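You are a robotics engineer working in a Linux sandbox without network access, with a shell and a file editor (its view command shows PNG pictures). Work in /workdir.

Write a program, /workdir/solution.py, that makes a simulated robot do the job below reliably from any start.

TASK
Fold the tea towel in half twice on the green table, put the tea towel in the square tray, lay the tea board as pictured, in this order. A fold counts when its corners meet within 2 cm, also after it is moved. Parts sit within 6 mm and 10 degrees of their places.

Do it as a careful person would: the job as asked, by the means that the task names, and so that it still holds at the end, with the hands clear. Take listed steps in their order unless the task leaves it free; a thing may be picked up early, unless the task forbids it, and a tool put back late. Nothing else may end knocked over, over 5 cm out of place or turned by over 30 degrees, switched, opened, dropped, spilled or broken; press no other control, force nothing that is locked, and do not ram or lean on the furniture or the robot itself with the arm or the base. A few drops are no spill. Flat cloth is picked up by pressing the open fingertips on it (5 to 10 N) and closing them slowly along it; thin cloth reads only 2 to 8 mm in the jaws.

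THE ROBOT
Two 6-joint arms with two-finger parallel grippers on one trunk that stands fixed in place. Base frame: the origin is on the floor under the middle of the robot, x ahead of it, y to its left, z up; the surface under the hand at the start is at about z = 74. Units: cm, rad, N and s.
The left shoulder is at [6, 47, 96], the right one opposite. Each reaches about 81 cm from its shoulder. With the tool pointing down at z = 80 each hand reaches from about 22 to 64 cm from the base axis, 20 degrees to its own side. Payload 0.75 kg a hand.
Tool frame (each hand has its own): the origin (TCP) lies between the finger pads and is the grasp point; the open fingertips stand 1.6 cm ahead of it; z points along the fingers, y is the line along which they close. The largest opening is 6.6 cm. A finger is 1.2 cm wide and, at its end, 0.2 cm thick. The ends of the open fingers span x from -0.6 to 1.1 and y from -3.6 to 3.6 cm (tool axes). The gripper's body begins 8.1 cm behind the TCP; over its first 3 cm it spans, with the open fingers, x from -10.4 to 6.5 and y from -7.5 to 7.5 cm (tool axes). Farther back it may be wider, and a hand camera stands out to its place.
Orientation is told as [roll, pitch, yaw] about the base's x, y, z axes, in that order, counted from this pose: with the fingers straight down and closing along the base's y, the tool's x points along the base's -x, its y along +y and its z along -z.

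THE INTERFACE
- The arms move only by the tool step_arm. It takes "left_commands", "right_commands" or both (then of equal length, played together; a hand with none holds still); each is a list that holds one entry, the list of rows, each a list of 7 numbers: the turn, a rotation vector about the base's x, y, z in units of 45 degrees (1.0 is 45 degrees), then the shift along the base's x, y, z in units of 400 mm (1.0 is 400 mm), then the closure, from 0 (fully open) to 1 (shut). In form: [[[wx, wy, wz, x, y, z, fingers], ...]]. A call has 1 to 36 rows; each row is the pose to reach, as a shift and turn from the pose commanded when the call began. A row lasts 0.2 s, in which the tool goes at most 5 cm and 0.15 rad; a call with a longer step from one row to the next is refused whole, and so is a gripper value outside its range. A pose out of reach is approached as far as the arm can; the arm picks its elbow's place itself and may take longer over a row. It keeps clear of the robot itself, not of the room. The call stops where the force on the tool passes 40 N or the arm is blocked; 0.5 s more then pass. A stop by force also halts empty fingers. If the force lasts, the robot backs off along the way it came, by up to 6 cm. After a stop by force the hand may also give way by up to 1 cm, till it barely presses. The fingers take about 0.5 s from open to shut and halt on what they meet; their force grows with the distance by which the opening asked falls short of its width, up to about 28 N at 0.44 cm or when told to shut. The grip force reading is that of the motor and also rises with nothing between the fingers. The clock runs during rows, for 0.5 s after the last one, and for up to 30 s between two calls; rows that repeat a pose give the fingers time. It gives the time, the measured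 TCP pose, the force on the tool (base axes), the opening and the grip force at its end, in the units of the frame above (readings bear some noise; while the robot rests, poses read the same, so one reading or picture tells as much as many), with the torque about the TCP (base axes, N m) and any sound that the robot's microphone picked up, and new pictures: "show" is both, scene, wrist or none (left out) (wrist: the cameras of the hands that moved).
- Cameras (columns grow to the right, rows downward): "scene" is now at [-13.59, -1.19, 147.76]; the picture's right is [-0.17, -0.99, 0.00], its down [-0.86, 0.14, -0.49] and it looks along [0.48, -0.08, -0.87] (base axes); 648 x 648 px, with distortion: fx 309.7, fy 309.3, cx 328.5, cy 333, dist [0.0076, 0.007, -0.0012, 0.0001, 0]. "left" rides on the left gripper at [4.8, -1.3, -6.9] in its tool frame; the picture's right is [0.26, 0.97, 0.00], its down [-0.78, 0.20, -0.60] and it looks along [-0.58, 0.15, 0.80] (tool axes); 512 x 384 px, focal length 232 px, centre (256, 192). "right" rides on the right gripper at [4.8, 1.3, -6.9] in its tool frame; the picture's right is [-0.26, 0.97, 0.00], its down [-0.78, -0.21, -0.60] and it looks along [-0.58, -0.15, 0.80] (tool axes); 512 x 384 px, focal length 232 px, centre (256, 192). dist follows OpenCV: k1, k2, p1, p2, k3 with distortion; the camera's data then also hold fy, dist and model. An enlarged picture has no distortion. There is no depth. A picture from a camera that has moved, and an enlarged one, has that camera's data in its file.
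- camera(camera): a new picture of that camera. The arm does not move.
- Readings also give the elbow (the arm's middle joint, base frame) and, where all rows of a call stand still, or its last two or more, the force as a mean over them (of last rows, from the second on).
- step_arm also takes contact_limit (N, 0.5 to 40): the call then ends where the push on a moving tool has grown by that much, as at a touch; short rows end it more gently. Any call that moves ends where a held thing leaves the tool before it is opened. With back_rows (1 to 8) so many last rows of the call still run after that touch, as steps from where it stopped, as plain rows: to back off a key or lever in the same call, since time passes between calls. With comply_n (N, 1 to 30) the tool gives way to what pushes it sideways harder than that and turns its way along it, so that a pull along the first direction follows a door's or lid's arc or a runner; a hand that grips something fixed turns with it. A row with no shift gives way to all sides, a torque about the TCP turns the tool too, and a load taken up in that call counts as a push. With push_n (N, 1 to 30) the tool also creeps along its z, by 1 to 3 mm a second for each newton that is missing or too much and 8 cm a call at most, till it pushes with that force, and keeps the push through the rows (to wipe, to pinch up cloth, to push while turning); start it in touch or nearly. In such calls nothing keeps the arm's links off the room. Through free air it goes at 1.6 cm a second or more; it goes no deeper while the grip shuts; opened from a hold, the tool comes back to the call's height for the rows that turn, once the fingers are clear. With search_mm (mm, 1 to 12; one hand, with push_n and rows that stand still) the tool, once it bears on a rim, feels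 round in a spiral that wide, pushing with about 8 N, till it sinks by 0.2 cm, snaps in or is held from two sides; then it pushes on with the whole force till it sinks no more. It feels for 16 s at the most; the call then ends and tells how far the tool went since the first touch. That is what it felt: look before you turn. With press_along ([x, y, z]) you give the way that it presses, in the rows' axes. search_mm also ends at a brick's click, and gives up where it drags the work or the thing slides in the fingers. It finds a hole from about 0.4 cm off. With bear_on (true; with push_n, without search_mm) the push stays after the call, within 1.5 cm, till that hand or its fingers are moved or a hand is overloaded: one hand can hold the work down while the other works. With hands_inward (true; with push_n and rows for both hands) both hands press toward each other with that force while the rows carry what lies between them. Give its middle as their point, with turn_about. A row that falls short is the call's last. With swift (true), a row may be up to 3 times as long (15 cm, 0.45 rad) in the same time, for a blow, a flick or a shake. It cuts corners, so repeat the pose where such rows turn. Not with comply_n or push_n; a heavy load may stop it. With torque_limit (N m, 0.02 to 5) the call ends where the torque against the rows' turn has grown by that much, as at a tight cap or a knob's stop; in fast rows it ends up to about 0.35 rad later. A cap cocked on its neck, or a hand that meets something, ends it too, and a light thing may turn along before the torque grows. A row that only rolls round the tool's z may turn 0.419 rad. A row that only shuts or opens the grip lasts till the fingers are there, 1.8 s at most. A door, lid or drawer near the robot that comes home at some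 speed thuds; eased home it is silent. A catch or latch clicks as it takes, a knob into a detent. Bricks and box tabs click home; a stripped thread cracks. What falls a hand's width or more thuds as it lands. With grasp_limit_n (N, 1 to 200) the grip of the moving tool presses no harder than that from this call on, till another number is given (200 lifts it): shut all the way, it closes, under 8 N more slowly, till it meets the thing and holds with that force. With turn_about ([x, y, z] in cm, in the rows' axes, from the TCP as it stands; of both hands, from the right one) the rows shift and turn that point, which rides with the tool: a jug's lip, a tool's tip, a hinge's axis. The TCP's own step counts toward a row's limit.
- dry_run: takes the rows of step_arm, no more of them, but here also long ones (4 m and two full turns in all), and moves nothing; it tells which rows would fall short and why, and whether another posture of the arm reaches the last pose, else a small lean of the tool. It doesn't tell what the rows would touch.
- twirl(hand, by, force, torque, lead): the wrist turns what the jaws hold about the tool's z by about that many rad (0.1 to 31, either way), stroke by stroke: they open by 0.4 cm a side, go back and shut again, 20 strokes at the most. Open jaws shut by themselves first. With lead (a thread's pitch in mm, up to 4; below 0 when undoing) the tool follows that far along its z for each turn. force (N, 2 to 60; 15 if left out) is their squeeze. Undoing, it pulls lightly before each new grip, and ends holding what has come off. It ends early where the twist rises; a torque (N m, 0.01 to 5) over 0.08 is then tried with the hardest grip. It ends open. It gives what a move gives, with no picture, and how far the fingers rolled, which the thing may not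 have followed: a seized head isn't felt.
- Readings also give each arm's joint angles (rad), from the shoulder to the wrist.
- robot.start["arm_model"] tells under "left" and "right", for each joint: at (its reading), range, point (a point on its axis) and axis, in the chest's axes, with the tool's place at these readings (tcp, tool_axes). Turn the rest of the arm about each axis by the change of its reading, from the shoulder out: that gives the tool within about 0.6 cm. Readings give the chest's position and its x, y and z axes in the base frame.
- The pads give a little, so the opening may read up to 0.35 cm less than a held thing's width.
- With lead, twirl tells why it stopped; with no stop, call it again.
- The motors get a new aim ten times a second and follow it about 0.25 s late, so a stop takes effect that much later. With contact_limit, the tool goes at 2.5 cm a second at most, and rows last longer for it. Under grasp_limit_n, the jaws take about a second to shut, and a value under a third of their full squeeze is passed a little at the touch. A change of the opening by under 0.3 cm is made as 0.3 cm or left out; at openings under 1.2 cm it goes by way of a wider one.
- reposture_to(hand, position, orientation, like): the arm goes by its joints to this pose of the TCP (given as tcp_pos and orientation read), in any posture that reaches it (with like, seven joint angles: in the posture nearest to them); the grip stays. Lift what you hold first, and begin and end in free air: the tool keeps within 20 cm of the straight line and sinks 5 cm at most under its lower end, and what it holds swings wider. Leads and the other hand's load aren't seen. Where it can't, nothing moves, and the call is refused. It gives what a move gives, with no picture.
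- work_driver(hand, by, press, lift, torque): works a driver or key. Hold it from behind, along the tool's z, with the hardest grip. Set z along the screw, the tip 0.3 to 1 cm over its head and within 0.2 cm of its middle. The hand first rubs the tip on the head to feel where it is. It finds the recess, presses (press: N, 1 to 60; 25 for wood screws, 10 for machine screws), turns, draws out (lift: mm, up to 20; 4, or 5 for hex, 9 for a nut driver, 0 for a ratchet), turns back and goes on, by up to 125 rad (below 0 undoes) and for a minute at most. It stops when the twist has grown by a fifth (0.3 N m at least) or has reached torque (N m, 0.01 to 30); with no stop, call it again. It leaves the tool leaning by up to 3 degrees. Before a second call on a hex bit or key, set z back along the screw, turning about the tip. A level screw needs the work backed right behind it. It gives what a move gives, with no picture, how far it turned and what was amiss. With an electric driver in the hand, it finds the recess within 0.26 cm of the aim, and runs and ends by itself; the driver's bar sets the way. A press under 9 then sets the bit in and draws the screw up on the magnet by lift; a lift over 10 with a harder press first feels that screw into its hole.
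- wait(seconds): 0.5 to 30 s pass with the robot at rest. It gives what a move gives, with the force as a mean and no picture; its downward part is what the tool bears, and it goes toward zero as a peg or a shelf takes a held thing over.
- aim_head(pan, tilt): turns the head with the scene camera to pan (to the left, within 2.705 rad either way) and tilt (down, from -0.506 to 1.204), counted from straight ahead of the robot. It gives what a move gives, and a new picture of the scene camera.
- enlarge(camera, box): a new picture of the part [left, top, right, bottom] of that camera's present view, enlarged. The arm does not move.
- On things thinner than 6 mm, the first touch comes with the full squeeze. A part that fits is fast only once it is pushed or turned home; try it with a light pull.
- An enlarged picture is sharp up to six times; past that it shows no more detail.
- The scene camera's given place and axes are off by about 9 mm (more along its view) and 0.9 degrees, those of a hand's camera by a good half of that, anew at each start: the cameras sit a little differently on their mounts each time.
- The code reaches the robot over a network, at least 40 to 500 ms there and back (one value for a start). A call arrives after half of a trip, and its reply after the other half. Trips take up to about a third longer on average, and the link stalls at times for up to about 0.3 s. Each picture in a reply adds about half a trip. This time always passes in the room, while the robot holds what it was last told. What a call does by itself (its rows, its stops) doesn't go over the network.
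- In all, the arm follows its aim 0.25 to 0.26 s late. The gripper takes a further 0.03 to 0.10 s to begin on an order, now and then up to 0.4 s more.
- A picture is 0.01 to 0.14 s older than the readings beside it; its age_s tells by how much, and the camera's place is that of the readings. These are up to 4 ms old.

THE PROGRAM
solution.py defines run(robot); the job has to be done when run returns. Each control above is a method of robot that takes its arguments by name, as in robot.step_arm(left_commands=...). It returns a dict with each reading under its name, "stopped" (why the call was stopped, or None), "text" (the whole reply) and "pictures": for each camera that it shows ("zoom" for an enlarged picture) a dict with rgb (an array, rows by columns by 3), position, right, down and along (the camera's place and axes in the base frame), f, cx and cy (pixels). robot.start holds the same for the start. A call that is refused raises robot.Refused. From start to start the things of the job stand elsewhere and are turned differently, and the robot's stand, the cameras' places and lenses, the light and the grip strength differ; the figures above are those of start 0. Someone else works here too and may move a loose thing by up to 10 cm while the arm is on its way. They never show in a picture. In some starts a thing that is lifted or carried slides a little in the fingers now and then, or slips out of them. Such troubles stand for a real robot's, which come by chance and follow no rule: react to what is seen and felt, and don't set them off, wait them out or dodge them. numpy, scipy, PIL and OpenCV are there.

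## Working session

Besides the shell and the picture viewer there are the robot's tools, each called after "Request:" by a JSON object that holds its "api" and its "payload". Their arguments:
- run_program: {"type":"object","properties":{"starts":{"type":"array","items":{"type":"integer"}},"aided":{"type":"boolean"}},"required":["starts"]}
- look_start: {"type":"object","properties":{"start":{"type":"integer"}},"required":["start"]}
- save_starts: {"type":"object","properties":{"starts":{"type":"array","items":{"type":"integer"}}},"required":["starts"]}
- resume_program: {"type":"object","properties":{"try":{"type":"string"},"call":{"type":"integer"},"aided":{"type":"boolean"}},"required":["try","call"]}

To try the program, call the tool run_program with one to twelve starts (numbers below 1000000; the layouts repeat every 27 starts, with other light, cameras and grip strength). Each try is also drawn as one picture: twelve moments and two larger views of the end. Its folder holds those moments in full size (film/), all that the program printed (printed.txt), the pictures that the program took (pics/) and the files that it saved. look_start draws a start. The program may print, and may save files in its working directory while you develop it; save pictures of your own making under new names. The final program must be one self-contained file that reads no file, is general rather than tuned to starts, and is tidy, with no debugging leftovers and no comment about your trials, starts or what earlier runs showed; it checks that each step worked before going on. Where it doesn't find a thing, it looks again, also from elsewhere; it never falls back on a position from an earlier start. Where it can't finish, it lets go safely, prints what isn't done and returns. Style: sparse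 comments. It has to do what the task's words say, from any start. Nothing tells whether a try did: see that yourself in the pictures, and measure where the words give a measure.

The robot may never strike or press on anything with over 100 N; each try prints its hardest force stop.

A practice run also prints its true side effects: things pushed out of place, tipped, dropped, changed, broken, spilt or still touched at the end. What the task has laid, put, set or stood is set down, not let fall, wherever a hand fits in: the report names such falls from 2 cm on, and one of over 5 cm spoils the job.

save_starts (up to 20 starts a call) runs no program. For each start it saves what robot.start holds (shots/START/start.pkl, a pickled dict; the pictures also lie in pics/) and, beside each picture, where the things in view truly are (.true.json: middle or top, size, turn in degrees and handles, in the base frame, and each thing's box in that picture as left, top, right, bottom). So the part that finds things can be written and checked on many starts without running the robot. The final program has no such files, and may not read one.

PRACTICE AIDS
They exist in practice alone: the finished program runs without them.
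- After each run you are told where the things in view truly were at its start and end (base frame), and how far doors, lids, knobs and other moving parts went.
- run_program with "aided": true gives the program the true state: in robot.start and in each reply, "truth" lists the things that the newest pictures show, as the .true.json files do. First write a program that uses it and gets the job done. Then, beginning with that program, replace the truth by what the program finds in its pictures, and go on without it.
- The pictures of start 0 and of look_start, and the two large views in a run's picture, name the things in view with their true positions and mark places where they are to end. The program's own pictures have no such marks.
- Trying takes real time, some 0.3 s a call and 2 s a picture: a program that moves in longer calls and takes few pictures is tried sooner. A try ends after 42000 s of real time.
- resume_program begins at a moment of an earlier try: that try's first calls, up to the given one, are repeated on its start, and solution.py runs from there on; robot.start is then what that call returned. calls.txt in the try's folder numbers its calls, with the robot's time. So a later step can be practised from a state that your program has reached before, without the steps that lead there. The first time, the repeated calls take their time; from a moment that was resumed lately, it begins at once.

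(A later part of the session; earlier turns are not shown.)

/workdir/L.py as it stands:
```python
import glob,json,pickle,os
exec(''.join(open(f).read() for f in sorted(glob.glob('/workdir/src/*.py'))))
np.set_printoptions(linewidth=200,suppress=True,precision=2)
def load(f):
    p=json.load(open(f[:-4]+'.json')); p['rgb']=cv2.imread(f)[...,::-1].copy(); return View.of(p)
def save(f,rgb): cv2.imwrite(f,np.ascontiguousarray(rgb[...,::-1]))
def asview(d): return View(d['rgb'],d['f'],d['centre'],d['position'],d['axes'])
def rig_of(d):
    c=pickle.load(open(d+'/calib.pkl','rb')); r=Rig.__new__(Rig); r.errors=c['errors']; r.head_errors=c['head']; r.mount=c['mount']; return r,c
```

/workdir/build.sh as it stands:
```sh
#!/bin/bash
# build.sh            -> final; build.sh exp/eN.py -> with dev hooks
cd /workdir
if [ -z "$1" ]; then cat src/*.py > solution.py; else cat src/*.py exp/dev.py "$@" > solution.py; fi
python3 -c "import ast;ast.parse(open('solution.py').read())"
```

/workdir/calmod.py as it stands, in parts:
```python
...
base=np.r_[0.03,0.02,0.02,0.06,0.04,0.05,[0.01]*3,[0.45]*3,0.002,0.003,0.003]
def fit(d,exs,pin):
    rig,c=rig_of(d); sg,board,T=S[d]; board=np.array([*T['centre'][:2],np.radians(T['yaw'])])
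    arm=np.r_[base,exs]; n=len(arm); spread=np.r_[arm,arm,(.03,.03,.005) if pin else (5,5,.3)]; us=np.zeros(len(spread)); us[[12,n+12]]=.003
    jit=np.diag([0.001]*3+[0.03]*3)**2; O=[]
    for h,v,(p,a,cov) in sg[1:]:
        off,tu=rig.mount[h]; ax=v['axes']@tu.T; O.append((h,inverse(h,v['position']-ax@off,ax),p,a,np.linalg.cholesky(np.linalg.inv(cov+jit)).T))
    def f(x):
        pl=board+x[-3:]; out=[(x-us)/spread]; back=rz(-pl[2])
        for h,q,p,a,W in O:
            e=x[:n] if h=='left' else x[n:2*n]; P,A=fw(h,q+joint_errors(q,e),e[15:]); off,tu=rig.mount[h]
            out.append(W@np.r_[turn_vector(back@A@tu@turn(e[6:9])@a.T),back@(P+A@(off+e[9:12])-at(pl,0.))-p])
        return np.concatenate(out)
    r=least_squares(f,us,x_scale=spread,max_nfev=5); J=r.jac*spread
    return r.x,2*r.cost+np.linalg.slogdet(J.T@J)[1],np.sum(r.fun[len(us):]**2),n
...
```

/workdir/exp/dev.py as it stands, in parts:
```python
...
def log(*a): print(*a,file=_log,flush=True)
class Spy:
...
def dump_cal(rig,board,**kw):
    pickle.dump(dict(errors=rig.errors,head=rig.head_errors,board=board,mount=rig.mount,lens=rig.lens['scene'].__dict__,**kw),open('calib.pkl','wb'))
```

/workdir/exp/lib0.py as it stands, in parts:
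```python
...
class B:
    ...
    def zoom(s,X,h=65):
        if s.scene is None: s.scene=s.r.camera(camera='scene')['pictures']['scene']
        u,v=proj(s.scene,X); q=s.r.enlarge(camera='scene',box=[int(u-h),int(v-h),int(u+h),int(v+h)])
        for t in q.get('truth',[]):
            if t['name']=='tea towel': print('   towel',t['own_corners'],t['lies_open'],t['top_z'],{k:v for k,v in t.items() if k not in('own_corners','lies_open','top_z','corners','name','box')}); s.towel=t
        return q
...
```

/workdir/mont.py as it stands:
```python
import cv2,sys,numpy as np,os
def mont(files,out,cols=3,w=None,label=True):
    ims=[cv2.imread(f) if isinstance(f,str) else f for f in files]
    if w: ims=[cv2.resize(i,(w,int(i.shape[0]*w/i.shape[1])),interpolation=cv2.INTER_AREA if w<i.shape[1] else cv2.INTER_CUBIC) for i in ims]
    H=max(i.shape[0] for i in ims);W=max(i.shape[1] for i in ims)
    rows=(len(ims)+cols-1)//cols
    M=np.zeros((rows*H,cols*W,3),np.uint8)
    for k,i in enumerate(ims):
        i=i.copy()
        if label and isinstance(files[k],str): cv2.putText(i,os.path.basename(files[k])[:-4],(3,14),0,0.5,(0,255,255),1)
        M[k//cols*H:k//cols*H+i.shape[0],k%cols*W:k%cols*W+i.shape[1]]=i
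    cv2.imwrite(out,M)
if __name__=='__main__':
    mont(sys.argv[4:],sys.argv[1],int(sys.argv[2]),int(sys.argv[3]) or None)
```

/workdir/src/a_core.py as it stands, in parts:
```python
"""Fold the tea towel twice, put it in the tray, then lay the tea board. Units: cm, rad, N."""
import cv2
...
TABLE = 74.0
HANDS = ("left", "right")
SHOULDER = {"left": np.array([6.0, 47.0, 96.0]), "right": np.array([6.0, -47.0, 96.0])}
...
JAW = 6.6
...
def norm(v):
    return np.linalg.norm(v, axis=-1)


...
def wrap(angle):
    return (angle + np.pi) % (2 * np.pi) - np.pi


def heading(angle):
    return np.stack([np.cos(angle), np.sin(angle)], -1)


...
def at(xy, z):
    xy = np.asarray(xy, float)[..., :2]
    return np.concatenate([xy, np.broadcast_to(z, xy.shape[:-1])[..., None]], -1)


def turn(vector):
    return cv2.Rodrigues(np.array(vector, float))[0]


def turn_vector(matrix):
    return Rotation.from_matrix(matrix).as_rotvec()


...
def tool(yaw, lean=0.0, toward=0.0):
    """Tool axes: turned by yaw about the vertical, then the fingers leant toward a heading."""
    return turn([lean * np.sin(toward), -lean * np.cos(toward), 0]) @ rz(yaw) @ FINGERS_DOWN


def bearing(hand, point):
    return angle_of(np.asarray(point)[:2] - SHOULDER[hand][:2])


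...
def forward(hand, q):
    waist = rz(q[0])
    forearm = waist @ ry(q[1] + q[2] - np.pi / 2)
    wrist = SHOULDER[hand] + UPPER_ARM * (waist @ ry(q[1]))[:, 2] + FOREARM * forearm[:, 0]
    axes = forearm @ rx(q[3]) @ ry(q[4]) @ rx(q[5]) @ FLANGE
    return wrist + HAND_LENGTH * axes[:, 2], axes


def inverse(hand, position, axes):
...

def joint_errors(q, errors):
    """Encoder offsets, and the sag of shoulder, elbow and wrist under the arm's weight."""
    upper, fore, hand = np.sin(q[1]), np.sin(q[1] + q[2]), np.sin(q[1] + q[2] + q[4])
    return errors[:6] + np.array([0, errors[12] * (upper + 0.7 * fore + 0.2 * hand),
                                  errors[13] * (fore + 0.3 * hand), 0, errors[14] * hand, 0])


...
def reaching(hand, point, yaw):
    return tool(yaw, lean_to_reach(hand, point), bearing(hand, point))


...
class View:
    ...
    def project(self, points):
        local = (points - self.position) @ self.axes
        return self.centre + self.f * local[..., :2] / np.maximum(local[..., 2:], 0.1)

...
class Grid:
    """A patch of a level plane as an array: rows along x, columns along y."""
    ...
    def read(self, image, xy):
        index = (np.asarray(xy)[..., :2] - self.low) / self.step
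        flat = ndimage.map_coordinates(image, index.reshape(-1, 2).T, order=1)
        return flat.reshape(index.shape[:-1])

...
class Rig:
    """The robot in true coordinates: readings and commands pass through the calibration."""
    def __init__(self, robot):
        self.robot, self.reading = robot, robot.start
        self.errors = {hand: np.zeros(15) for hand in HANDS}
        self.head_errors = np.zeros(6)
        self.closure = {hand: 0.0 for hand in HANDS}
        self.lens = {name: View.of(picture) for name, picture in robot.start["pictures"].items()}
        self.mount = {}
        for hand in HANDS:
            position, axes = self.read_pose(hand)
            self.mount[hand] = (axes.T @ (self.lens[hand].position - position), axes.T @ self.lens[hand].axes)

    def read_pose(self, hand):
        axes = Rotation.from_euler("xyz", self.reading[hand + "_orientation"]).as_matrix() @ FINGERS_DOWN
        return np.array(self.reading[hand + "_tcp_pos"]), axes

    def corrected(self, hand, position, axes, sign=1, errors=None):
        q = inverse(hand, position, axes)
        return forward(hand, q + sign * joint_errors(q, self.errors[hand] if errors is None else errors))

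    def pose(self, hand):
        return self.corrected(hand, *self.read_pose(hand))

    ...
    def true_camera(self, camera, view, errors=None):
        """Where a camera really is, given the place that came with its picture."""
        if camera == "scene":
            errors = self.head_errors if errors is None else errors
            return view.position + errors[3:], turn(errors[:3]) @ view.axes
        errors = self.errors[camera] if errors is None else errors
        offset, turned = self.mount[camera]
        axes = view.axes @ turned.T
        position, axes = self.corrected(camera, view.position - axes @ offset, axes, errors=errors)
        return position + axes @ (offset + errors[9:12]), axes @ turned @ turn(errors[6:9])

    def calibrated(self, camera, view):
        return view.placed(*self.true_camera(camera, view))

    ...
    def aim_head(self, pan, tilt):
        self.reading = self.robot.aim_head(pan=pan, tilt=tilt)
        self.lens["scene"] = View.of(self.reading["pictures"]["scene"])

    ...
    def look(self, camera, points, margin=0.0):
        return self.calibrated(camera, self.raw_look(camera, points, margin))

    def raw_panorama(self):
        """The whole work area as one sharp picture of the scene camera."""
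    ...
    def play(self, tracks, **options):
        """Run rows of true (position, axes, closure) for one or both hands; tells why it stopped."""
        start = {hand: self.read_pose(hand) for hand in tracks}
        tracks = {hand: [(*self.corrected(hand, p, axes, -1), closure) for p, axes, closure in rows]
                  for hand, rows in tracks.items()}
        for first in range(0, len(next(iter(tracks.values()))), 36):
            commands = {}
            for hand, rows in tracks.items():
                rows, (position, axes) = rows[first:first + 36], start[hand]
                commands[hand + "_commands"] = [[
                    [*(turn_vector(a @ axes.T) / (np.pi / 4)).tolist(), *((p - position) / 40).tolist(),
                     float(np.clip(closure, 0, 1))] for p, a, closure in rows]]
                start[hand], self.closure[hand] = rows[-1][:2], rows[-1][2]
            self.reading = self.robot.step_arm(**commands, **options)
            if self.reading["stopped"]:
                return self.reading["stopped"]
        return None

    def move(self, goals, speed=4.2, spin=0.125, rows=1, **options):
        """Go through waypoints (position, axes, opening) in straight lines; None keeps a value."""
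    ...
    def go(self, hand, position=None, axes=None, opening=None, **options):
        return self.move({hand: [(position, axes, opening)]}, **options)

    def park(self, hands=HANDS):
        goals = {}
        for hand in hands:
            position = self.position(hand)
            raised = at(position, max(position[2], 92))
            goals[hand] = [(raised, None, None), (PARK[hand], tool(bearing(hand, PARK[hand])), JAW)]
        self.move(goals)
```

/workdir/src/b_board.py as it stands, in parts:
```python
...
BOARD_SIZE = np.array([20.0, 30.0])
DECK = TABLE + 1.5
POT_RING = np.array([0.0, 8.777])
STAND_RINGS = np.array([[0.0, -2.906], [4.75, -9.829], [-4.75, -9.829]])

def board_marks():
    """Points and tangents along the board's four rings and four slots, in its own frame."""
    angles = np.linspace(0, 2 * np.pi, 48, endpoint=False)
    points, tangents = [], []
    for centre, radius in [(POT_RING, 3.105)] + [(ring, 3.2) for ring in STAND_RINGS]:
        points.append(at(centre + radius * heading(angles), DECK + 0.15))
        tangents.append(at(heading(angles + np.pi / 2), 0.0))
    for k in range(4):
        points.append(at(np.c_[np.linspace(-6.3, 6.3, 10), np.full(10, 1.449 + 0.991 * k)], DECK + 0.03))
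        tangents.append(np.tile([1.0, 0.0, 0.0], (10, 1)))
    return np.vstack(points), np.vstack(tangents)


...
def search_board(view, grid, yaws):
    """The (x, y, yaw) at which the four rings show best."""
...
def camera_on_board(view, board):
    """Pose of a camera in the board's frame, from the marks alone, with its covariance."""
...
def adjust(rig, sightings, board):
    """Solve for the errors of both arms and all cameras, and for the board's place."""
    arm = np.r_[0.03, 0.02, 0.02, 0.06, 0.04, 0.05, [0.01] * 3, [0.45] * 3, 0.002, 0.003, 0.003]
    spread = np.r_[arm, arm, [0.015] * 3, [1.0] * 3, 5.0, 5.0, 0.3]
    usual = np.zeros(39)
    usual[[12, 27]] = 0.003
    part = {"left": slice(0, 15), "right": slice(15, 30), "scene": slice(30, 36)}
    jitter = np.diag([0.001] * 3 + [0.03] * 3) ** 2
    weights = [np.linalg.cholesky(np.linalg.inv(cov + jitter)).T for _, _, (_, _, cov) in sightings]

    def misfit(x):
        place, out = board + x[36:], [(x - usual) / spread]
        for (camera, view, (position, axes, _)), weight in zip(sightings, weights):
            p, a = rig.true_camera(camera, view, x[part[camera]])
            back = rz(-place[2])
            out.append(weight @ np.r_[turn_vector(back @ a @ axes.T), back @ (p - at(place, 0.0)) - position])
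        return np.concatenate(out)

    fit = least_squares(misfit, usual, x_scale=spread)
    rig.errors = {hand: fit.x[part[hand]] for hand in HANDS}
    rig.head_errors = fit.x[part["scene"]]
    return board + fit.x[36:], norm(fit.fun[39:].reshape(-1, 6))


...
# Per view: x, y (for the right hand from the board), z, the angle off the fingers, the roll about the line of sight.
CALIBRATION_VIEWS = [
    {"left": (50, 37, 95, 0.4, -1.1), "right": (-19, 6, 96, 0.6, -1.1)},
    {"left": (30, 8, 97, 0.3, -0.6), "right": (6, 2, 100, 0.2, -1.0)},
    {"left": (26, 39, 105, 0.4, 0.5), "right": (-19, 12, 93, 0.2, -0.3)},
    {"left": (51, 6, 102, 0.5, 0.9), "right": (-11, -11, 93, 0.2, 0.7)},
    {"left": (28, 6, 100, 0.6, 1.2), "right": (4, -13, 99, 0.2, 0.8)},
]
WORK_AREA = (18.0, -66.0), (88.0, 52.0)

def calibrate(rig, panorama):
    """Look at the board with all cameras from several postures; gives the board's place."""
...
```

```bash
cd /workdir; cat > calmod2.py <<'E'
src=open('calmod.py').read().split("z=1e-5")[0]
src=src.replace("def fit(d,exs,pin):","def fit(d,exs,pin,sc=1,dz=0):").replace("),p,a,np.linalg","),(p-at([0,0],75.65))*sc+at([0,0],75.65+dz),a,np.linalg")
exec(src)
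z=1e-5
for sc in(1,1.004,1.008,1.012):
  for name,exs in dict(shift=[.4]*3+[z]*10,shift_tilt=[.4]*3+[.003]*2+[z]*8).items():
    R=[fit(d,np.array(exs),True,sc) for d in S]; n=R[0][3]; X=np.array([r[0][:2*n] for r in R]).reshape(-1,n)
    print(sc,name,'evid',round(np.mean([r[1] for r in R]),1),'chi',np.round([r[2] for r in R]))
    k=np.where(np.r_[base,exs]<.1,57.3,1); print((X*k).mean(0)[:20])
    if sc==1.008: print((X*k).std(0)[:20])
E
time python3 calmod2.py
```

```text
1 shift evid 239.3 chi [50. 34. 49. 25. 54. 59. 85. 35. 36. 34. 29. 56.]
[ 0.03 -0.3   0.05 -0.25 -0.27 -0.39  0.23 -0.02 -0.04 -0.12  0.03  0.37  0.14  0.06  0.05 -0.05 -0.04 -0.1   0.    0.  ]
1 shift_tilt evid 226.3 chi [24. 17. 21. 23. 20. 25. 44. 32. 20. 23. 19. 17.]
[ 0.05 -0.37  0.06 -0.25 -0.24 -0.33  0.19 -0.   -0.02 -0.12  0.04  0.38  0.13  0.04  0.04 -0.05 -0.05 -0.08 -0.02  0.14]
1.004 shift evid 229.9 chi [40. 27. 45. 15. 47. 48. 75. 25. 25. 26. 24. 54.]
[ 0.05 -0.22 -0.01 -0.24 -0.26 -0.37  0.22 -0.02 -0.04 -0.05  0.04  0.21  0.12  0.04  0.04 -0.07 -0.02 -0.1   0.    0.  ]
1.004 shift_tilt evid 216.9 chi [14. 11. 16. 14. 12. 15. 32. 23. 11. 16. 12. 13.]
[ 0.07 -0.28 -0.   -0.25 -0.23 -0.32  0.18 -0.01 -0.03 -0.04  0.04  0.22  0.11  0.02  0.02 -0.06 -0.03 -0.08 -0.02  0.13]
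1.008 shift evid 225.8 chi [34. 22. 46. 11. 45. 41. 70. 19. 19. 23. 23. 55.]
[ 0.07 -0.14 -0.06 -0.24 -0.25 -0.35  0.21 -0.03 -0.04  0.03  0.04  0.05  0.1   0.03  0.02 -0.09  0.   -0.1   0.    0.  ]
[0.53 0.24 0.35 1.61 1.26 2.12 0.4  0.25 0.23 0.38 0.33 0.42 0.07 0.08 0.07 0.45 0.17 0.1  0.   0.  ]
1.008 shift_tilt evid 212.5 chi [ 9.  7. 14. 10.  9. 10. 24. 17.  6. 12.  9. 11.]
[ 0.08 -0.2  -0.06 -0.25 -0.22 -0.32  0.17 -0.02 -0.04  0.04  0.04  0.06  0.09  0.    0.   -0.08 -0.01 -0.08 -0.01  0.12]
[0.55 0.3  0.36 1.6  1.25 2.11 0.35 0.24 0.22 0.38 0.33 0.42 0.05 0.03 0.04 0.44 0.17 0.07 0.11 0.21]
1.012 shift evid 227.0 chi [33. 21. 51. 11. 48. 39. 69. 17. 18. 23. 28. 59.]
[ 0.08 -0.06 -0.12 -0.24 -0.24 -0.34  0.21 -0.03 -0.05  0.1   0.04 -0.11  0.08  0.01  0.01 -0.11  0.02 -0.1   0.    0.  ]
1.012 shift_tilt evid 213.2 chi [ 8.  7. 15. 10. 11.  9. 21. 15.  6. 13. 10. 12.]
[ 0.1  -0.11 -0.13 -0.25 -0.21 -0.32  0.16 -0.03 -0.04  0.12  0.04 -0.1   0.07 -0.01 -0.02 -0.1   0.02 -0.08 -0.    0.1 ]
real	0m50.560s
user	1m26.:00s
sys	0m0.154s
```

```bash
cd /workdir; python3 - <<'E'
s=open('src/a_core.py').read()
s=s.replace('''def joint_errors(q, errors):
    """Encoder offsets, and the sag of shoulder, elbow and wrist under the arm's weight."""
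    upper, fore, hand = np.sin(q[1]), np.sin(q[1] + q[2]), np.sin(q[1] + q[2] + q[4])
    return errors[:6] + np.array([0, errors[12] * (upper + 0.7 * fore + 0.2 * hand),
                                  errors[13] * (fore + 0.3 * hand), 0, errors[14] * hand, 0])
''','''# An arm's errors: six encoder offsets, turn and shift of its camera, shift and tilt of its base, the shoulder's sag.
ARM_SPREAD = np.r_[0.012, 0.008, 0.008, 0.04, 0.03, 0.05, [0.007] * 3, [0.4] * 3, 0.45, 0.25, 0.12, 0.003, 0.003, 0.001]
ARM_USUAL = np.r_[np.zeros(17), 0.0015]


def joint_errors(q, errors):
    moment = np.sin(q[1]) + 0.7 * np.sin(q[1] + q[2]) + 0.2 * np.sin(q[1] + q[2] + q[4])
    return errors[:6] + [0, errors[17] * moment, 0, 0, 0, 0]


def true_pose(hand, position, axes, errors):
    q = inverse(hand, position, axes)
    position, axes = forward(hand, q + joint_errors(q, errors))
    tilt = turn([errors[15], errors[16], 0])
    return SHOULDER[hand] + errors[12:15] + tilt @ (position - SHOULDER[hand]), tilt @ axes


def nominal_pose(hand, position, axes, errors):
    tilt = turn([errors[15], errors[16], 0]).T
    q = inverse(hand, SHOULDER[hand] + tilt @ (position - SHOULDER[hand] - errors[12:15]), tilt @ axes)
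    return forward(hand, q - joint_errors(q, errors))
''')
s=s.replace('''    def corrected(self, hand, position, axes, sign=1, errors=None):
        q = inverse(hand, position, axes)
        return forward(hand, q + sign * joint_errors(q, self.errors[hand] if errors is None else errors))

''','')
s=s.replace("return self.corrected(hand, *self.read_pose(hand))","return true_pose(hand, *self.read_pose(hand), self.errors[hand])")
s=s.replace("self.corrected(camera, view.position - axes @ offset, axes, errors=errors)","true_pose(camera, view.position - axes @ offset, axes, errors)")
s=s.replace("*self.corrected(hand, p, axes, -1)","*nominal_pose(hand, p, axes, self.errors[hand])")
s=s.replace("{hand: np.zeros(15) for hand in HANDS}","{hand: ARM_USUAL for hand in HANDS}")
open('src/a_core.py','w').write(s)
s=open('src/b_board.py').read()
s=s.replace("DECK = TABLE + 1.5","DECK = TABLE + 1.6").replace("[0.0, 8.777]","[0.0, 8.8]").replace("[[0.0, -2.906], [4.75, -9.829], [-4.75, -9.829]]","[[0.0, -3.0], [4.8, -10.0], [-4.8, -10.0]]")
s=s.replace("3.105)","3.138)").replace("(ring, 3.2)","(ring, 3.235)").replace("DECK + 0.15","DECK + 0.13").replace("1.449 + 0.991 * k)], DECK + 0.03","1.4 + k)], DECK + 0.01")
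a=s.index("    arm = np.r_[0.03"); b=s.index("    jitter")
s=s[:a]+'''    spread = np.r_[ARM_SPREAD, ARM_SPREAD, [0.015] * 3, [1.0] * 3, 5.0, 5.0, 0.3]
    usual = np.r_[ARM_USUAL, ARM_USUAL, np.zeros(9)]
    part = {"left": slice(0, 18), "right": slice(18, 36), "scene": slice(36, 42)}
'''+s[b:]
s=s.replace("board + x[36:]","board + x[42:]").replace("fit.x[36:], norm(fit.fun[39:]","fit.x[42:], norm(fit.fun[45:]")
a=s.index("CALIBRATION_VIEWS = ["); b=s.index("WORK_AREA")
s=s[:a]+'''CALIBRATION_VIEWS = [
    {"left": (30, 8, 100, 0.25, -0.6), "right": (6, 2, 100, 0.2, -1.0)},
    {"left": (50, 35, 99, 0.4, -1.1), "right": (-19, 6, 96, 0.6, -1.1)},
    {"left": (26, 39, 105, 0.4, 0.5), "right": (-19, 12, 93, 0.2, -0.3)},
    {"left": (51, 6, 102, 0.5, 0.9), "right": (-11, -11, 93, 0.2, 0.7)},
    {"left": (28, 6, 100, 0.6, 1.2), "right": (4, -13, 99, 0.2, 0.8)},
]
'''+s[b:]
open('src/b_board.py','w').write(s)
E
cat > calrep.py <<'E'
from L import *
D=sorted(glob.glob('runs/008_*'))
os.makedirs('data',exist_ok=True)
for d in D:
    rig,c=rig_of(d); pano=asview(c['pano']); T=[t for t in c['truth'] if t['name']=='bamboo tea board'][0]
    rig.errors={h:ARM_USUAL for h in HANDS}; rig.head_errors=np.zeros(6)
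    board=search_board(pano, Grid(*WORK_AREA, 0.2), np.radians(np.arange(0, 360, 3)))
    fs=sorted(glob.glob(d+'/pics/*.png'))[-10:]
    S=[('scene',pano,camera_on_board(pano,board))]
    for k in (2,3,0,1,4,5,6,7,8,9):
        h=HANDS[k%2]; v=load(fs[k]); s=camera_on_board(rig.calibrated(h,v),board)
        if s is not None: S.append((h,v,s))
        if k%2: board,m=adjust(rig,S,board)
    print(d,len(S),m.max().round(1),board[:2]-T['centre'][:2],np.degrees(wrap(board[2]-np.radians(T['yaw']))).round(1),rig.errors['left'][12:15],rig.errors['right'][12:15])
    c.update(errors=rig.errors,head=rig.head_errors,board=board); pickle.dump(c,open(d+'/calib.pkl','wb'))
E
python3 calrep.py; python3 - <<'E'
from L import *
from mont import mont
ims=[]
for d in sorted(glob.glob('runs/008_*')):
    f=sorted(glob.glob(d+'/pics/*zoom.png'))[3]; rig,c=rig_of(d); v=rig.calibrated('scene',load(f)); T=[t for t in c['truth'] if t['name']=='tea towel'][0]
    im=v.rgb.copy()
    for k,p in enumerate(v.project(np.array(T['own_corners']))): cv2.circle(im,tuple(p.astype(int).tolist()),7,(255,0,0),1)
    cv2.putText(im,d[9:],(90,110),0,.8,(255,255,0),2); ims.append(im[70:550,84:564,::-1])
mont(ims,'pics/a.png',4)
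E
```

```text
runs/008_start1 9 1.2 [ 0.1  -0.08] -0.4 [-0.3   0.17 -0.05] [ 0.02 -0.18  0.02]
runs/008_start10 11 1.3 [-0.13 -0.15] -0.4 [-0.19 -0.01 -0.  ] [-0.01 -0.01  0.01]
runs/008_start11 11 1.6 [0.73 0.22] 0.4 [ 0.04 -0.17  0.01] [-0.16  0.18 -0.04]
runs/008_start12 11 1.3 [-0.18  0.2 ] 0.3 [ 0.05  0.01 -0.01] [-0.11  0.    0.05]
runs/008_start13 11 1.5 [-0.55 -0.24] -0.2 [-0.14  0.01  0.  ] [ 0.19 -0.07  0.05]
runs/008_start15 11 1.4 [0.23 0.16] 0.2 [ 0.37  0.   -0.06] [-0.4   0.02 -0.03]
runs/008_start17 11 2.4 [0.24 0.35] 0.5 [ 0.46 -0.16  0.05] [-0.37  0.16 -0.02]
runs/008_start19 11 2.3 [-0.21 -0.22] -0.3 [-0.47  0.07 -0.03] [ 0.25 -0.05  0.1 ]
runs/008_start20 8 1.2 [ 0.2  -0.05] 0.0 [0.08 0.13 0.01] [-0.14 -0.15  0.04]
runs/008_start22 11 1.5 [0.47 0.12] 0.2 [ 0.13  0.19 -0.02] [-0.44 -0.11  0.05]
runs/008_start4 11 1.4 [0.12 0.05] -0.1 [-0.05 -0.18 -0.06] [0.17 0.18 0.06]
runs/008_start7 11 1.6 [ 0.41 -0.03] 0.2 [ 0.57 -0.15  0.01] [-0.53  0.23  0.02]
```

View /workdir/pics/a.png

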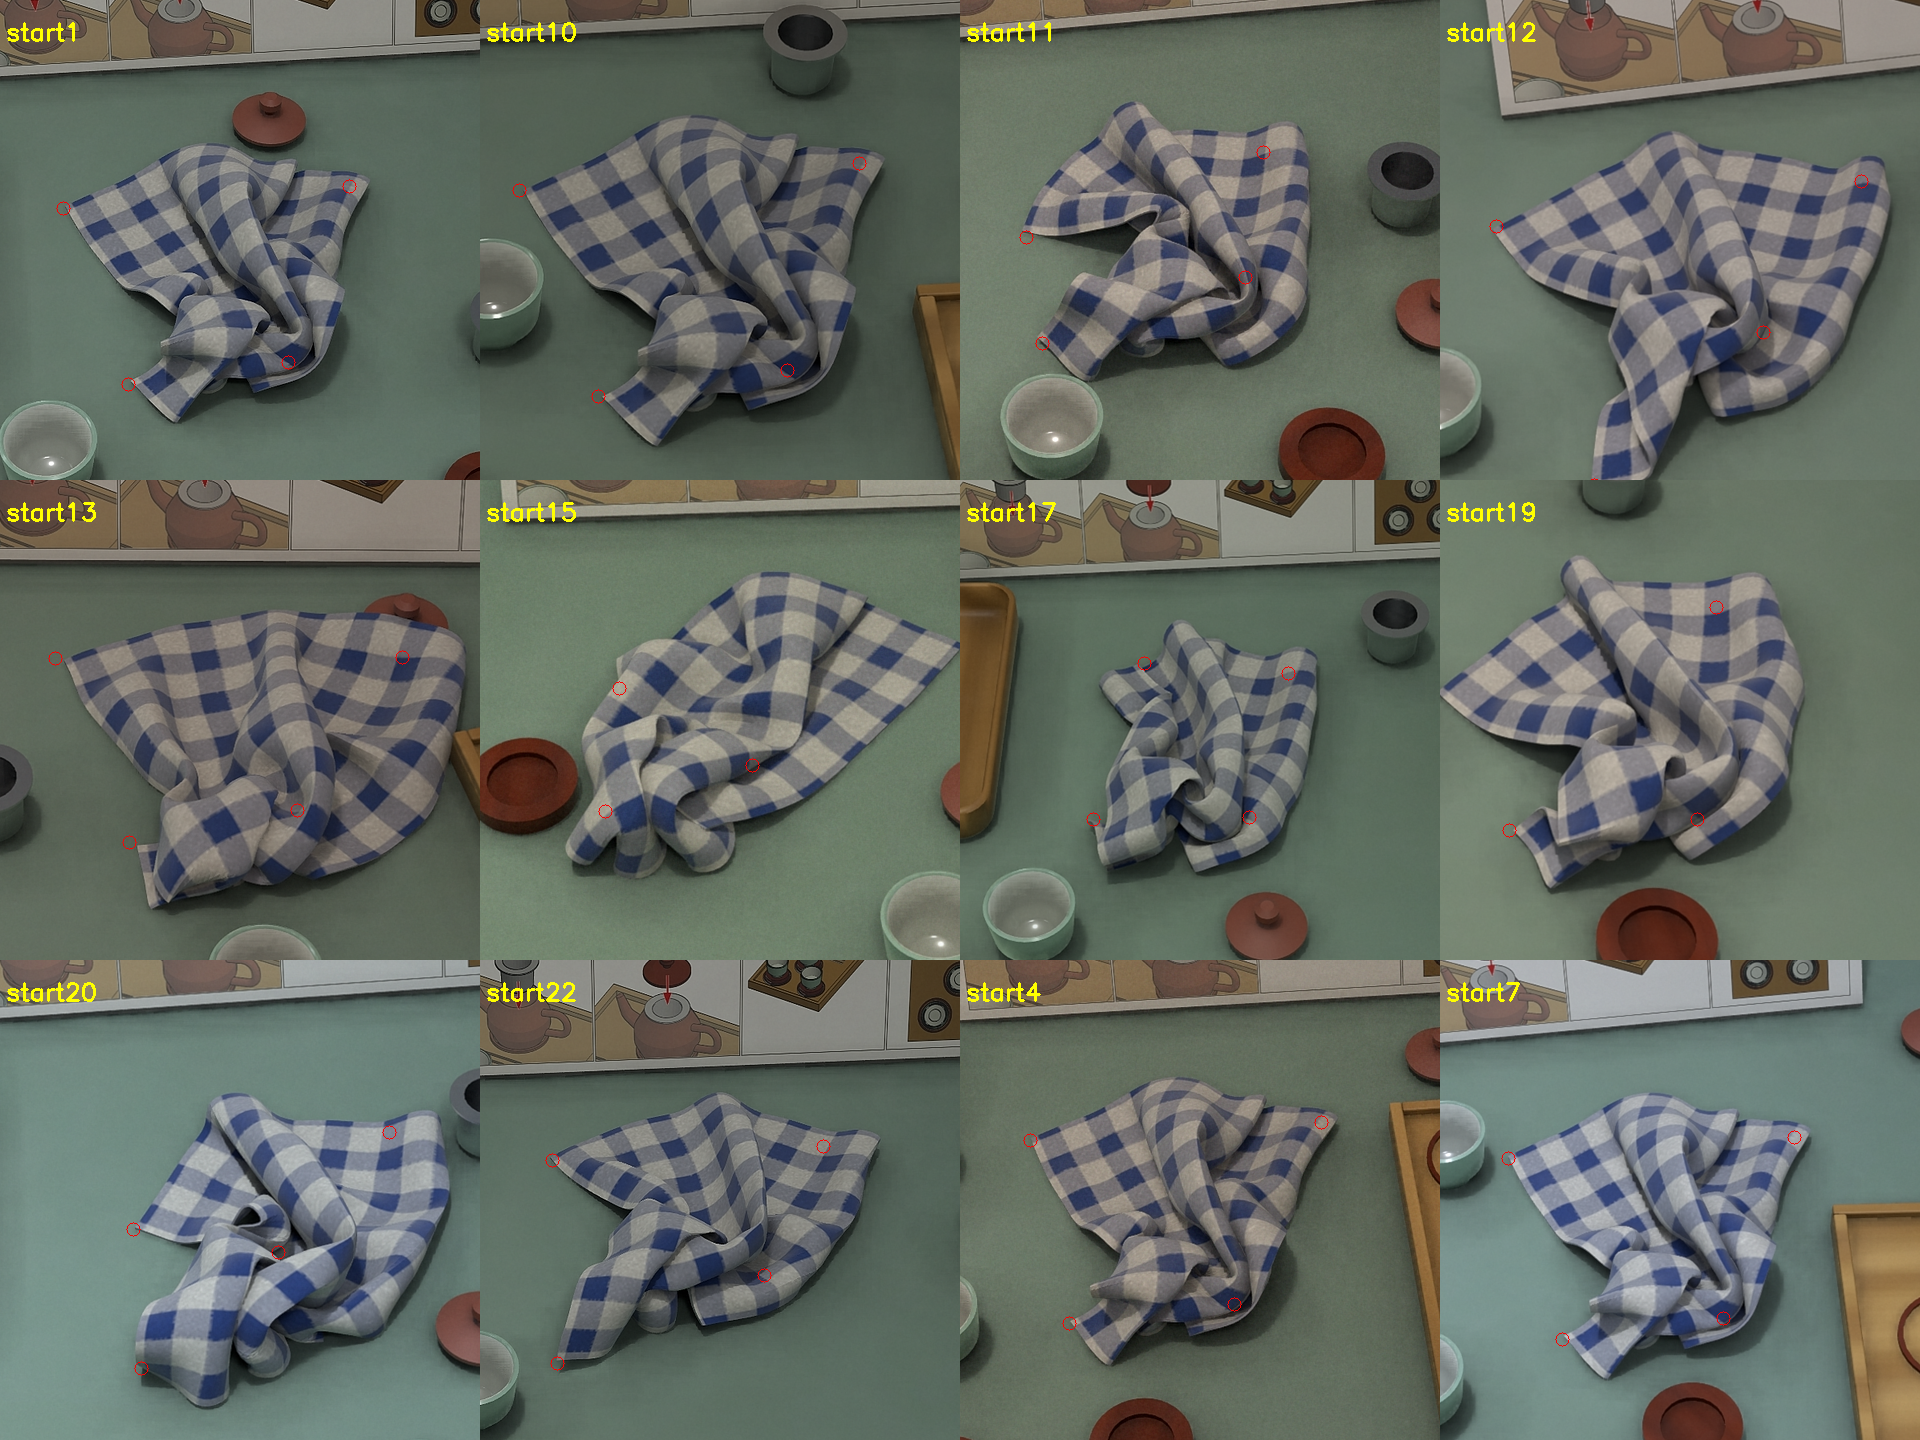

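```bash
cd /workdir
cat > exp/e4.py <<'E'
def run(robot):
    robot=Spy(robot); rig=Rig(robot)
    rig.park(); rig.aim_head(-0.08,0.87); th=robot.things
    pano=rig.raw_panorama()
    board=calibrate(rig,pano)
    dump_cal(rig,board,pano=pano.__dict__,truth=th)
    rig.park(['left']); h='right'; shots=[]
    for n in ('small clay pot','clay lid','steel infuser','celadon cup','cup stand'):
        c=min((np.array(t['centre']) for t in th if t['name']==n),key=lambda c:norm(c-SHOULDER[h]))
        b=bearing(h,c); r=norm((c-SHOULDER[h])[:2])
        if r<45: b+=1.2
        for d,z in ((24,85),(9,90)):
            p=at(c[:2]-d*heading(b),z)
            rig.move({h:[(at(rig.position(h),max(90,z)),None,None),(p+[0,0,2],reaching(h,p,b),JAW),(p,None,None)]})
            shots.append((n,c,rig.look(h,c,7.5 if 'pot' in n else 4).__dict__))
    pickle.dump(shots,open('shots.pkl','wb'))
    for goal in (np.array([35,-40,86.]),np.array([56,-36,86.])):
        R=tool(0.3); rig.go(h,goal+[0,0,6],R)
        log('start',rig.position(h)-goal-[0,0,6])
        for dz in (3,1.5,.7,.3,0,0,0):
            rig.go(h,goal+[0,0,dz],R,rows=2); log('stage',dz,rig.position(h)-goal-[0,0,dz],np.degrees(turn_vector(rig.axes(h)@R.T)),robot.t)
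        for ax in range(3):
            for d in (.2,.2,.2,-.2,-.2,-.2,-.2,-.2,.5,.5,-.6):
                p=rig.position(h); rig.go(h,p+np.eye(3)[ax]*d); log('step',ax,d,rig.position(h)-p)
        p=rig.position(h); rig.reading=robot.wait(seconds=2); log('wait',rig.position(h)-p)
E
./build.sh exp/e4.py
```

```text
(no output)
```

Request:
{"api": "run_program", "payload": {"starts": [25,16], "aided": true}}

```text
start 25: the program ran to its end; ended at 171 s after 125 calls; force stops 0; side effects: none; picture: runs/009_start25/film.png
truly, at the start (base frame, cm): tea towel middle [51.6, -11.9, 75.8], its own corners [[45.7, -4.6, 74.1], [46.5, -14.3, 74.1], [60.8, -20.5, 74.1], [60.4, -1.5, 74.1]], 34% lying open; green table top [58.8, 15.0, 74.0], turned 90.0 degrees; basket top [55.1, 22.9, 74.5], turned -100.0 degrees; bamboo tea board middle [43.8, -43.5, 75.1], turned -90.0 degrees; cup stand middle [37.0, 30.6, 74.6], turned 62.0 degrees; celadon cup middle [35.3, 0.7, 76.0], turned 125.0 degrees; cup stand middle [33.8, 17.7, 74.6], turned -34.0 degrees; celadon cup middle [48.4, 3.4, 76.0], turned -77.0 degrees; cup stand middle [33.5, -27.0, 74.6], turned -35.0 degrees; celadon cup middle [33.3, -8.9, 76.0], turned 32.0 degrees; small clay pot middle [76.4, -42.8, 76.8], turned 163.0 degrees; steel infuser middle [58.4, -27.4, 75.8], turned -33.0 degrees; clay lid middle [49.5, -23.7, 75.5], turned 1.0 degrees; square tray middle [55.1, 22.9, 75.5], turned -100.0 degrees; thumb nut middle [30.8, 38.0, 74.5], turned -90.0 degrees; thumb nut middle [35.8, 38.0, 74.5], turned -90.0 degrees
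truly, at the end (base frame, cm): tea towel middle [51.6, -11.9, 75.8], its own corners [[45.7, -4.6, 74.1], [46.5, -14.3, 74.1], [60.8, -20.5, 74.1], [60.4, -1.5, 74.1]], 34% lying open; green table top [58.8, 15.0, 74.0], turned 90.0 degrees; basket top [55.1, 22.9, 74.5], turned -100.0 degrees; bamboo tea board middle [43.8, -43.5, 75.1], turned -90.0 degrees; cup stand middle [37.0, 30.6, 74.6], turned 62.0 degrees; celadon cup middle [35.3, 0.7, 76.0], turned 125.0 degrees; cup stand middle [33.8, 17.7, 74.6], turned -34.0 degrees; celadon cup middle [48.4, 3.4, 76.0], turned -77.0 degrees; cup stand middle [33.5, -27.0, 74.6], turned -35.0 degrees; celadon cup middle [33.3, -8.9, 76.0], turned 32.0 degrees; small clay pot middle [76.4, -42.8, 76.8], turned 163.0 degrees; steel infuser middle [58.4, -27.4, 75.8], turned -33.0 degrees; clay lid middle [49.5, -23.7, 75.5], turned 1.0 degrees; thumb nut middle [30.8, 43.0, 74.5], turned -90.0 degrees; cell clamp middle [32.8, 49.2, 74.4], turned -90.0 degrees; thumb nut middle [35.8, 43.0, 74.5], turned -90.0 degrees

start 16: the program crashed; ended at 29 s after 20 calls; force stops 0; side effects: none; picture: runs/009_start16/film.png
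truly, at the start (base frame, cm): tea towel middle [55.6, -6.3, 76.0], its own corners [[49.2, 2.0, 74.1], [55.8, -7.4, 74.1], [65.3, -13.6, 74.1], [60.5, 2.3, 74.1]], 33% lying open; green table top [58.8, 15.0, 74.0], turned 90.0 degrees; basket top [58.8, 18.8, 74.5], turned -98.0 degrees; bamboo tea board middle [43.8, -43.5, 75.1], turned -90.0 degrees; cup stand middle [27.9, 31.1, 74.6], turned -21.0 degrees; celadon cup middle [40.1, 30.0, 76.0], turned 42.0 degrees; cup stand middle [37.1, 12.2, 74.6], turned -92.0 degrees; celadon cup middle [39.8, -2.8, 76.0], turned -88.0 degrees; cup stand middle [36.8, 21.1, 74.6], turned 76.0 degrees; celadon cup middle [35.3, -22.3, 76.0], turned -162.0 degrees; small clay pot middle [69.2, -43.9, 76.8], turned -40.0 degrees; steel infuser middle [44.2, -25.9, 75.8], turned 166.0 degrees; clay lid middle [55.0, -26.8, 75.5], turned 0.0 degrees; square tray middle [58.8, 18.8, 75.5], turned -98.0 degrees; thumb nut middle [35.8, 38.0, 74.5], turned -90.0 degrees; thumb nut middle [30.8, 38.0, 74.5], turned -90.0 degrees
truly, at the end (base frame, cm): tea towel middle [55.6, -6.3, 76.0], its own corners [[49.2, 2.0, 74.1], [55.8, -7.4, 74.1], [65.3, -13.6, 74.1], [60.5, 2.3, 74.1]], 33% lying open; green table top [58.8, 15.0, 74.0], turned 90.0 degrees; basket top [58.8, 18.8, 74.5], turned -98.0 degrees; bamboo tea board middle [43.8, -43.5, 75.1], turned -90.0 degrees; cup stand middle [27.9, 31.1, 74.6], turned -21.0 degrees; celadon cup middle [40.1, 30.0, 76.0], turned 42.0 degrees; cup stand middle [37.1, 12.2, 74.6], turned -92.0 degrees; celadon cup middle [39.8, -2.8, 76.0], turned -88.0 degrees; cup stand middle [36.8, 21.1, 74.6], turned 76.0 degrees; celadon cup middle [35.3, -22.3, 76.0], turned -162.0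 degrees; small clay pot middle [69.2, -43.9, 76.8], turned -40.0 degrees; steel infuser middle [44.2, -25.9, 75.8], turned 166.0 degrees; clay lid middle [55.0, -26.8, 75.5], turned 0.0 degrees; thumb nut middle [30.8, 38.0, 74.5], turned -90.0 degrees; square tray middle [58.8, 18.8, 75.5], turned -98.0 degrees; thumb nut middle [35.8, 38.0, 74.5], turned -90.0 degrees
Traceback (most recent call last):
  File "solution.py", line 576, in run
    board=calibrate(rig,pano)
  File "solution.py", line 543, in calibrate
    raise Trouble("the views of the tea board do not agree")
<run_path>.Trouble: the views of the tea board do not agree
```

```bash
cd /workdir; grep -a adjust runs/009_start16/log.txt | tail -1; paste <(grep -a '^st\|^wait' runs/009_start25/log.txt | cut -c1-60) <(grep -a '^st\|^wait' runs/009_start16/log.txt | cut -c1-60) | head -62; python3 mont.py pics/a.png 4 480 $(ls runs/009_start25/pics/*.png | tail -10) $(ls runs/009_start16/pics/*.png | tail -10 | head -2)
```

```text
adjust [ 43.52 -43.61   4.71] ['s', 'r', 'r', 'r', 'l', 'r', 'l', 'r'] [0.29 0.4  0.84 0.08 0.24 0.7  0.18 0.76]
start [-0.08  0.24 -0.72]	
stage 3 [ 0.02 -0.12  0.79] [ 0.16 -0.91 -0.33] 74.1	
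stage 1.5 [-0.12 -0.21  0.04] [ 0.11 -0.19 -0.12] 75.4	
stage 0.7 [ 0.01 -0.14 -0.11] [ 0.02  0.31 -0.06] 76.7	
stage 0.3 [0.09 0.13 0.12] [ 0.11  0.08 -0.03] 78.0	
stage 0 [-0.01  0.13  0.03] [ 0.22 -0.31  0.04] 79.2	
stage 0 [-0.05 -0.   -0.19] [-0.32 -0.08 -0.02] 80.5	
stage 0 [-0.2   0.06 -0.2 ] [-0.07  0.44  0.02] 81.9	
step 0 0.2 [ 0.08  0.02 -0.  ]	
step 0 0.2 [ 0.19  0.   -0.07]	
step 0 0.2 [ 0.22 -0.06  0.01]	
step 0 -0.2 [0.03 0.   0.01]	
step 0 -0.2 [-0.04 -0.01 -0.02]	
step 0 -0.2 [-0.16 -0.01 -0.1 ]	
step 0 -0.2 [-0.31 -0.1  -0.17]	
step 0 -0.2 [-0.29 -0.01 -0.15]	
step 0 0.5 [0.05 0.02 0.06]	
step 0 0.5 [0.67 0.09 0.36]	
step 0 -0.6 [-0.13 -0.03 -0.06]	
step 1 0.2 [-0.04  0.02 -0.01]	
step 1 0.2 [-0.08  0.21 -0.  ]	
step 1 0.2 [-0.07  0.28 -0.01]	
step 1 -0.2 [-0.01  0.02 -0.01]	
step 1 -0.2 [ 0.02 -0.15  0.  ]	
step 1 -0.2 [ 0.06 -0.23 -0.02]	
step 1 -0.2 [ 0.02 -0.22 -0.02]	
step 1 -0.2 [ 0.01 -0.17  0.01]	
step 1 0.5 [-0.18  0.13 -0.06]	
step 1 0.5 [-0.09  0.5  -0.  ]	
step 1 -0.6 [ 0.09 -0.32 -0.  ]	
step 2 0.2 [-0.03 -0.02  0.01]	
step 2 0.2 [-0.1  -0.03  0.04]	
step 2 0.2 [-0.12 -0.02  0.03]	
step 2 -0.2 [0.01 0.01 0.02]	
step 2 -0.2 [0.17 0.04 0.  ]	
step 2 -0.2 [0.12 0.02 0.  ]	
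step 2 -0.2 [0.14 0.03 0.  ]	
step 2 -0.2 [ 0.07  0.01 -0.06]	
step 2 0.5 [-0.19 -0.04 -0.04]	
step 2 0.5 [-0.33 -0.07  0.03]	
step 2 -0.6 [0.16 0.01 0.01]	
wait [ 0.02 -0.01  0.01]	
start [-0.01  0.29 -0.15]	
stage 3 [0.35 0.01 0.52] [-0.02 -0.46  0.01] 124.2	
stage 1.5 [-0.06 -0.11 -0.08] [-0.07  0.07  0.19] 125.5	
stage 0.7 [-0.07 -0.03  0.02] [0.11 0.13 0.2 ] 126.8	
stage 0.3 [-0.04 -0.05 -0.1 ] [ 0.08  0.27 -0.18] 128.1	
stage 0 [ 0.18 -0.08  0.02] [-0.01 -0.18 -0.14] 129.3	
stage 0 [-0.05 -0.06 -0.24] [-0.07  0.04 -0.12] 130.7	
stage 0 [-0.11  0.06 -0.31] [-0.1   0.14 -0.12] 132.0	
step 0 0.2 [-0.02  0.02  0.05]	
step 0 0.2 [0.22 0.04 0.11]	
step 0 0.2 [0.14 0.04 0.02]	
step 0 -0.2 [0.04 0.   0.01]	
step 0 -0.2 [-0.29 -0.05 -0.32]	
step 0 -0.2 [-0.25 -0.07 -0.37]	
step 0 -0.2 [-0.19 -0.02 -0.21]	
step 0 -0.2 [-0.26 -0.06 -0.35]	
step 0 0.5 [0.29 0.08 0.32]	
step 0 0.5 [0.61 0.13 0.85]	
step 0 -0.6 [-0.36 -0.09 -0.48]	
step 1 0.2 [-0.06 -0.02 -0.08]	
```

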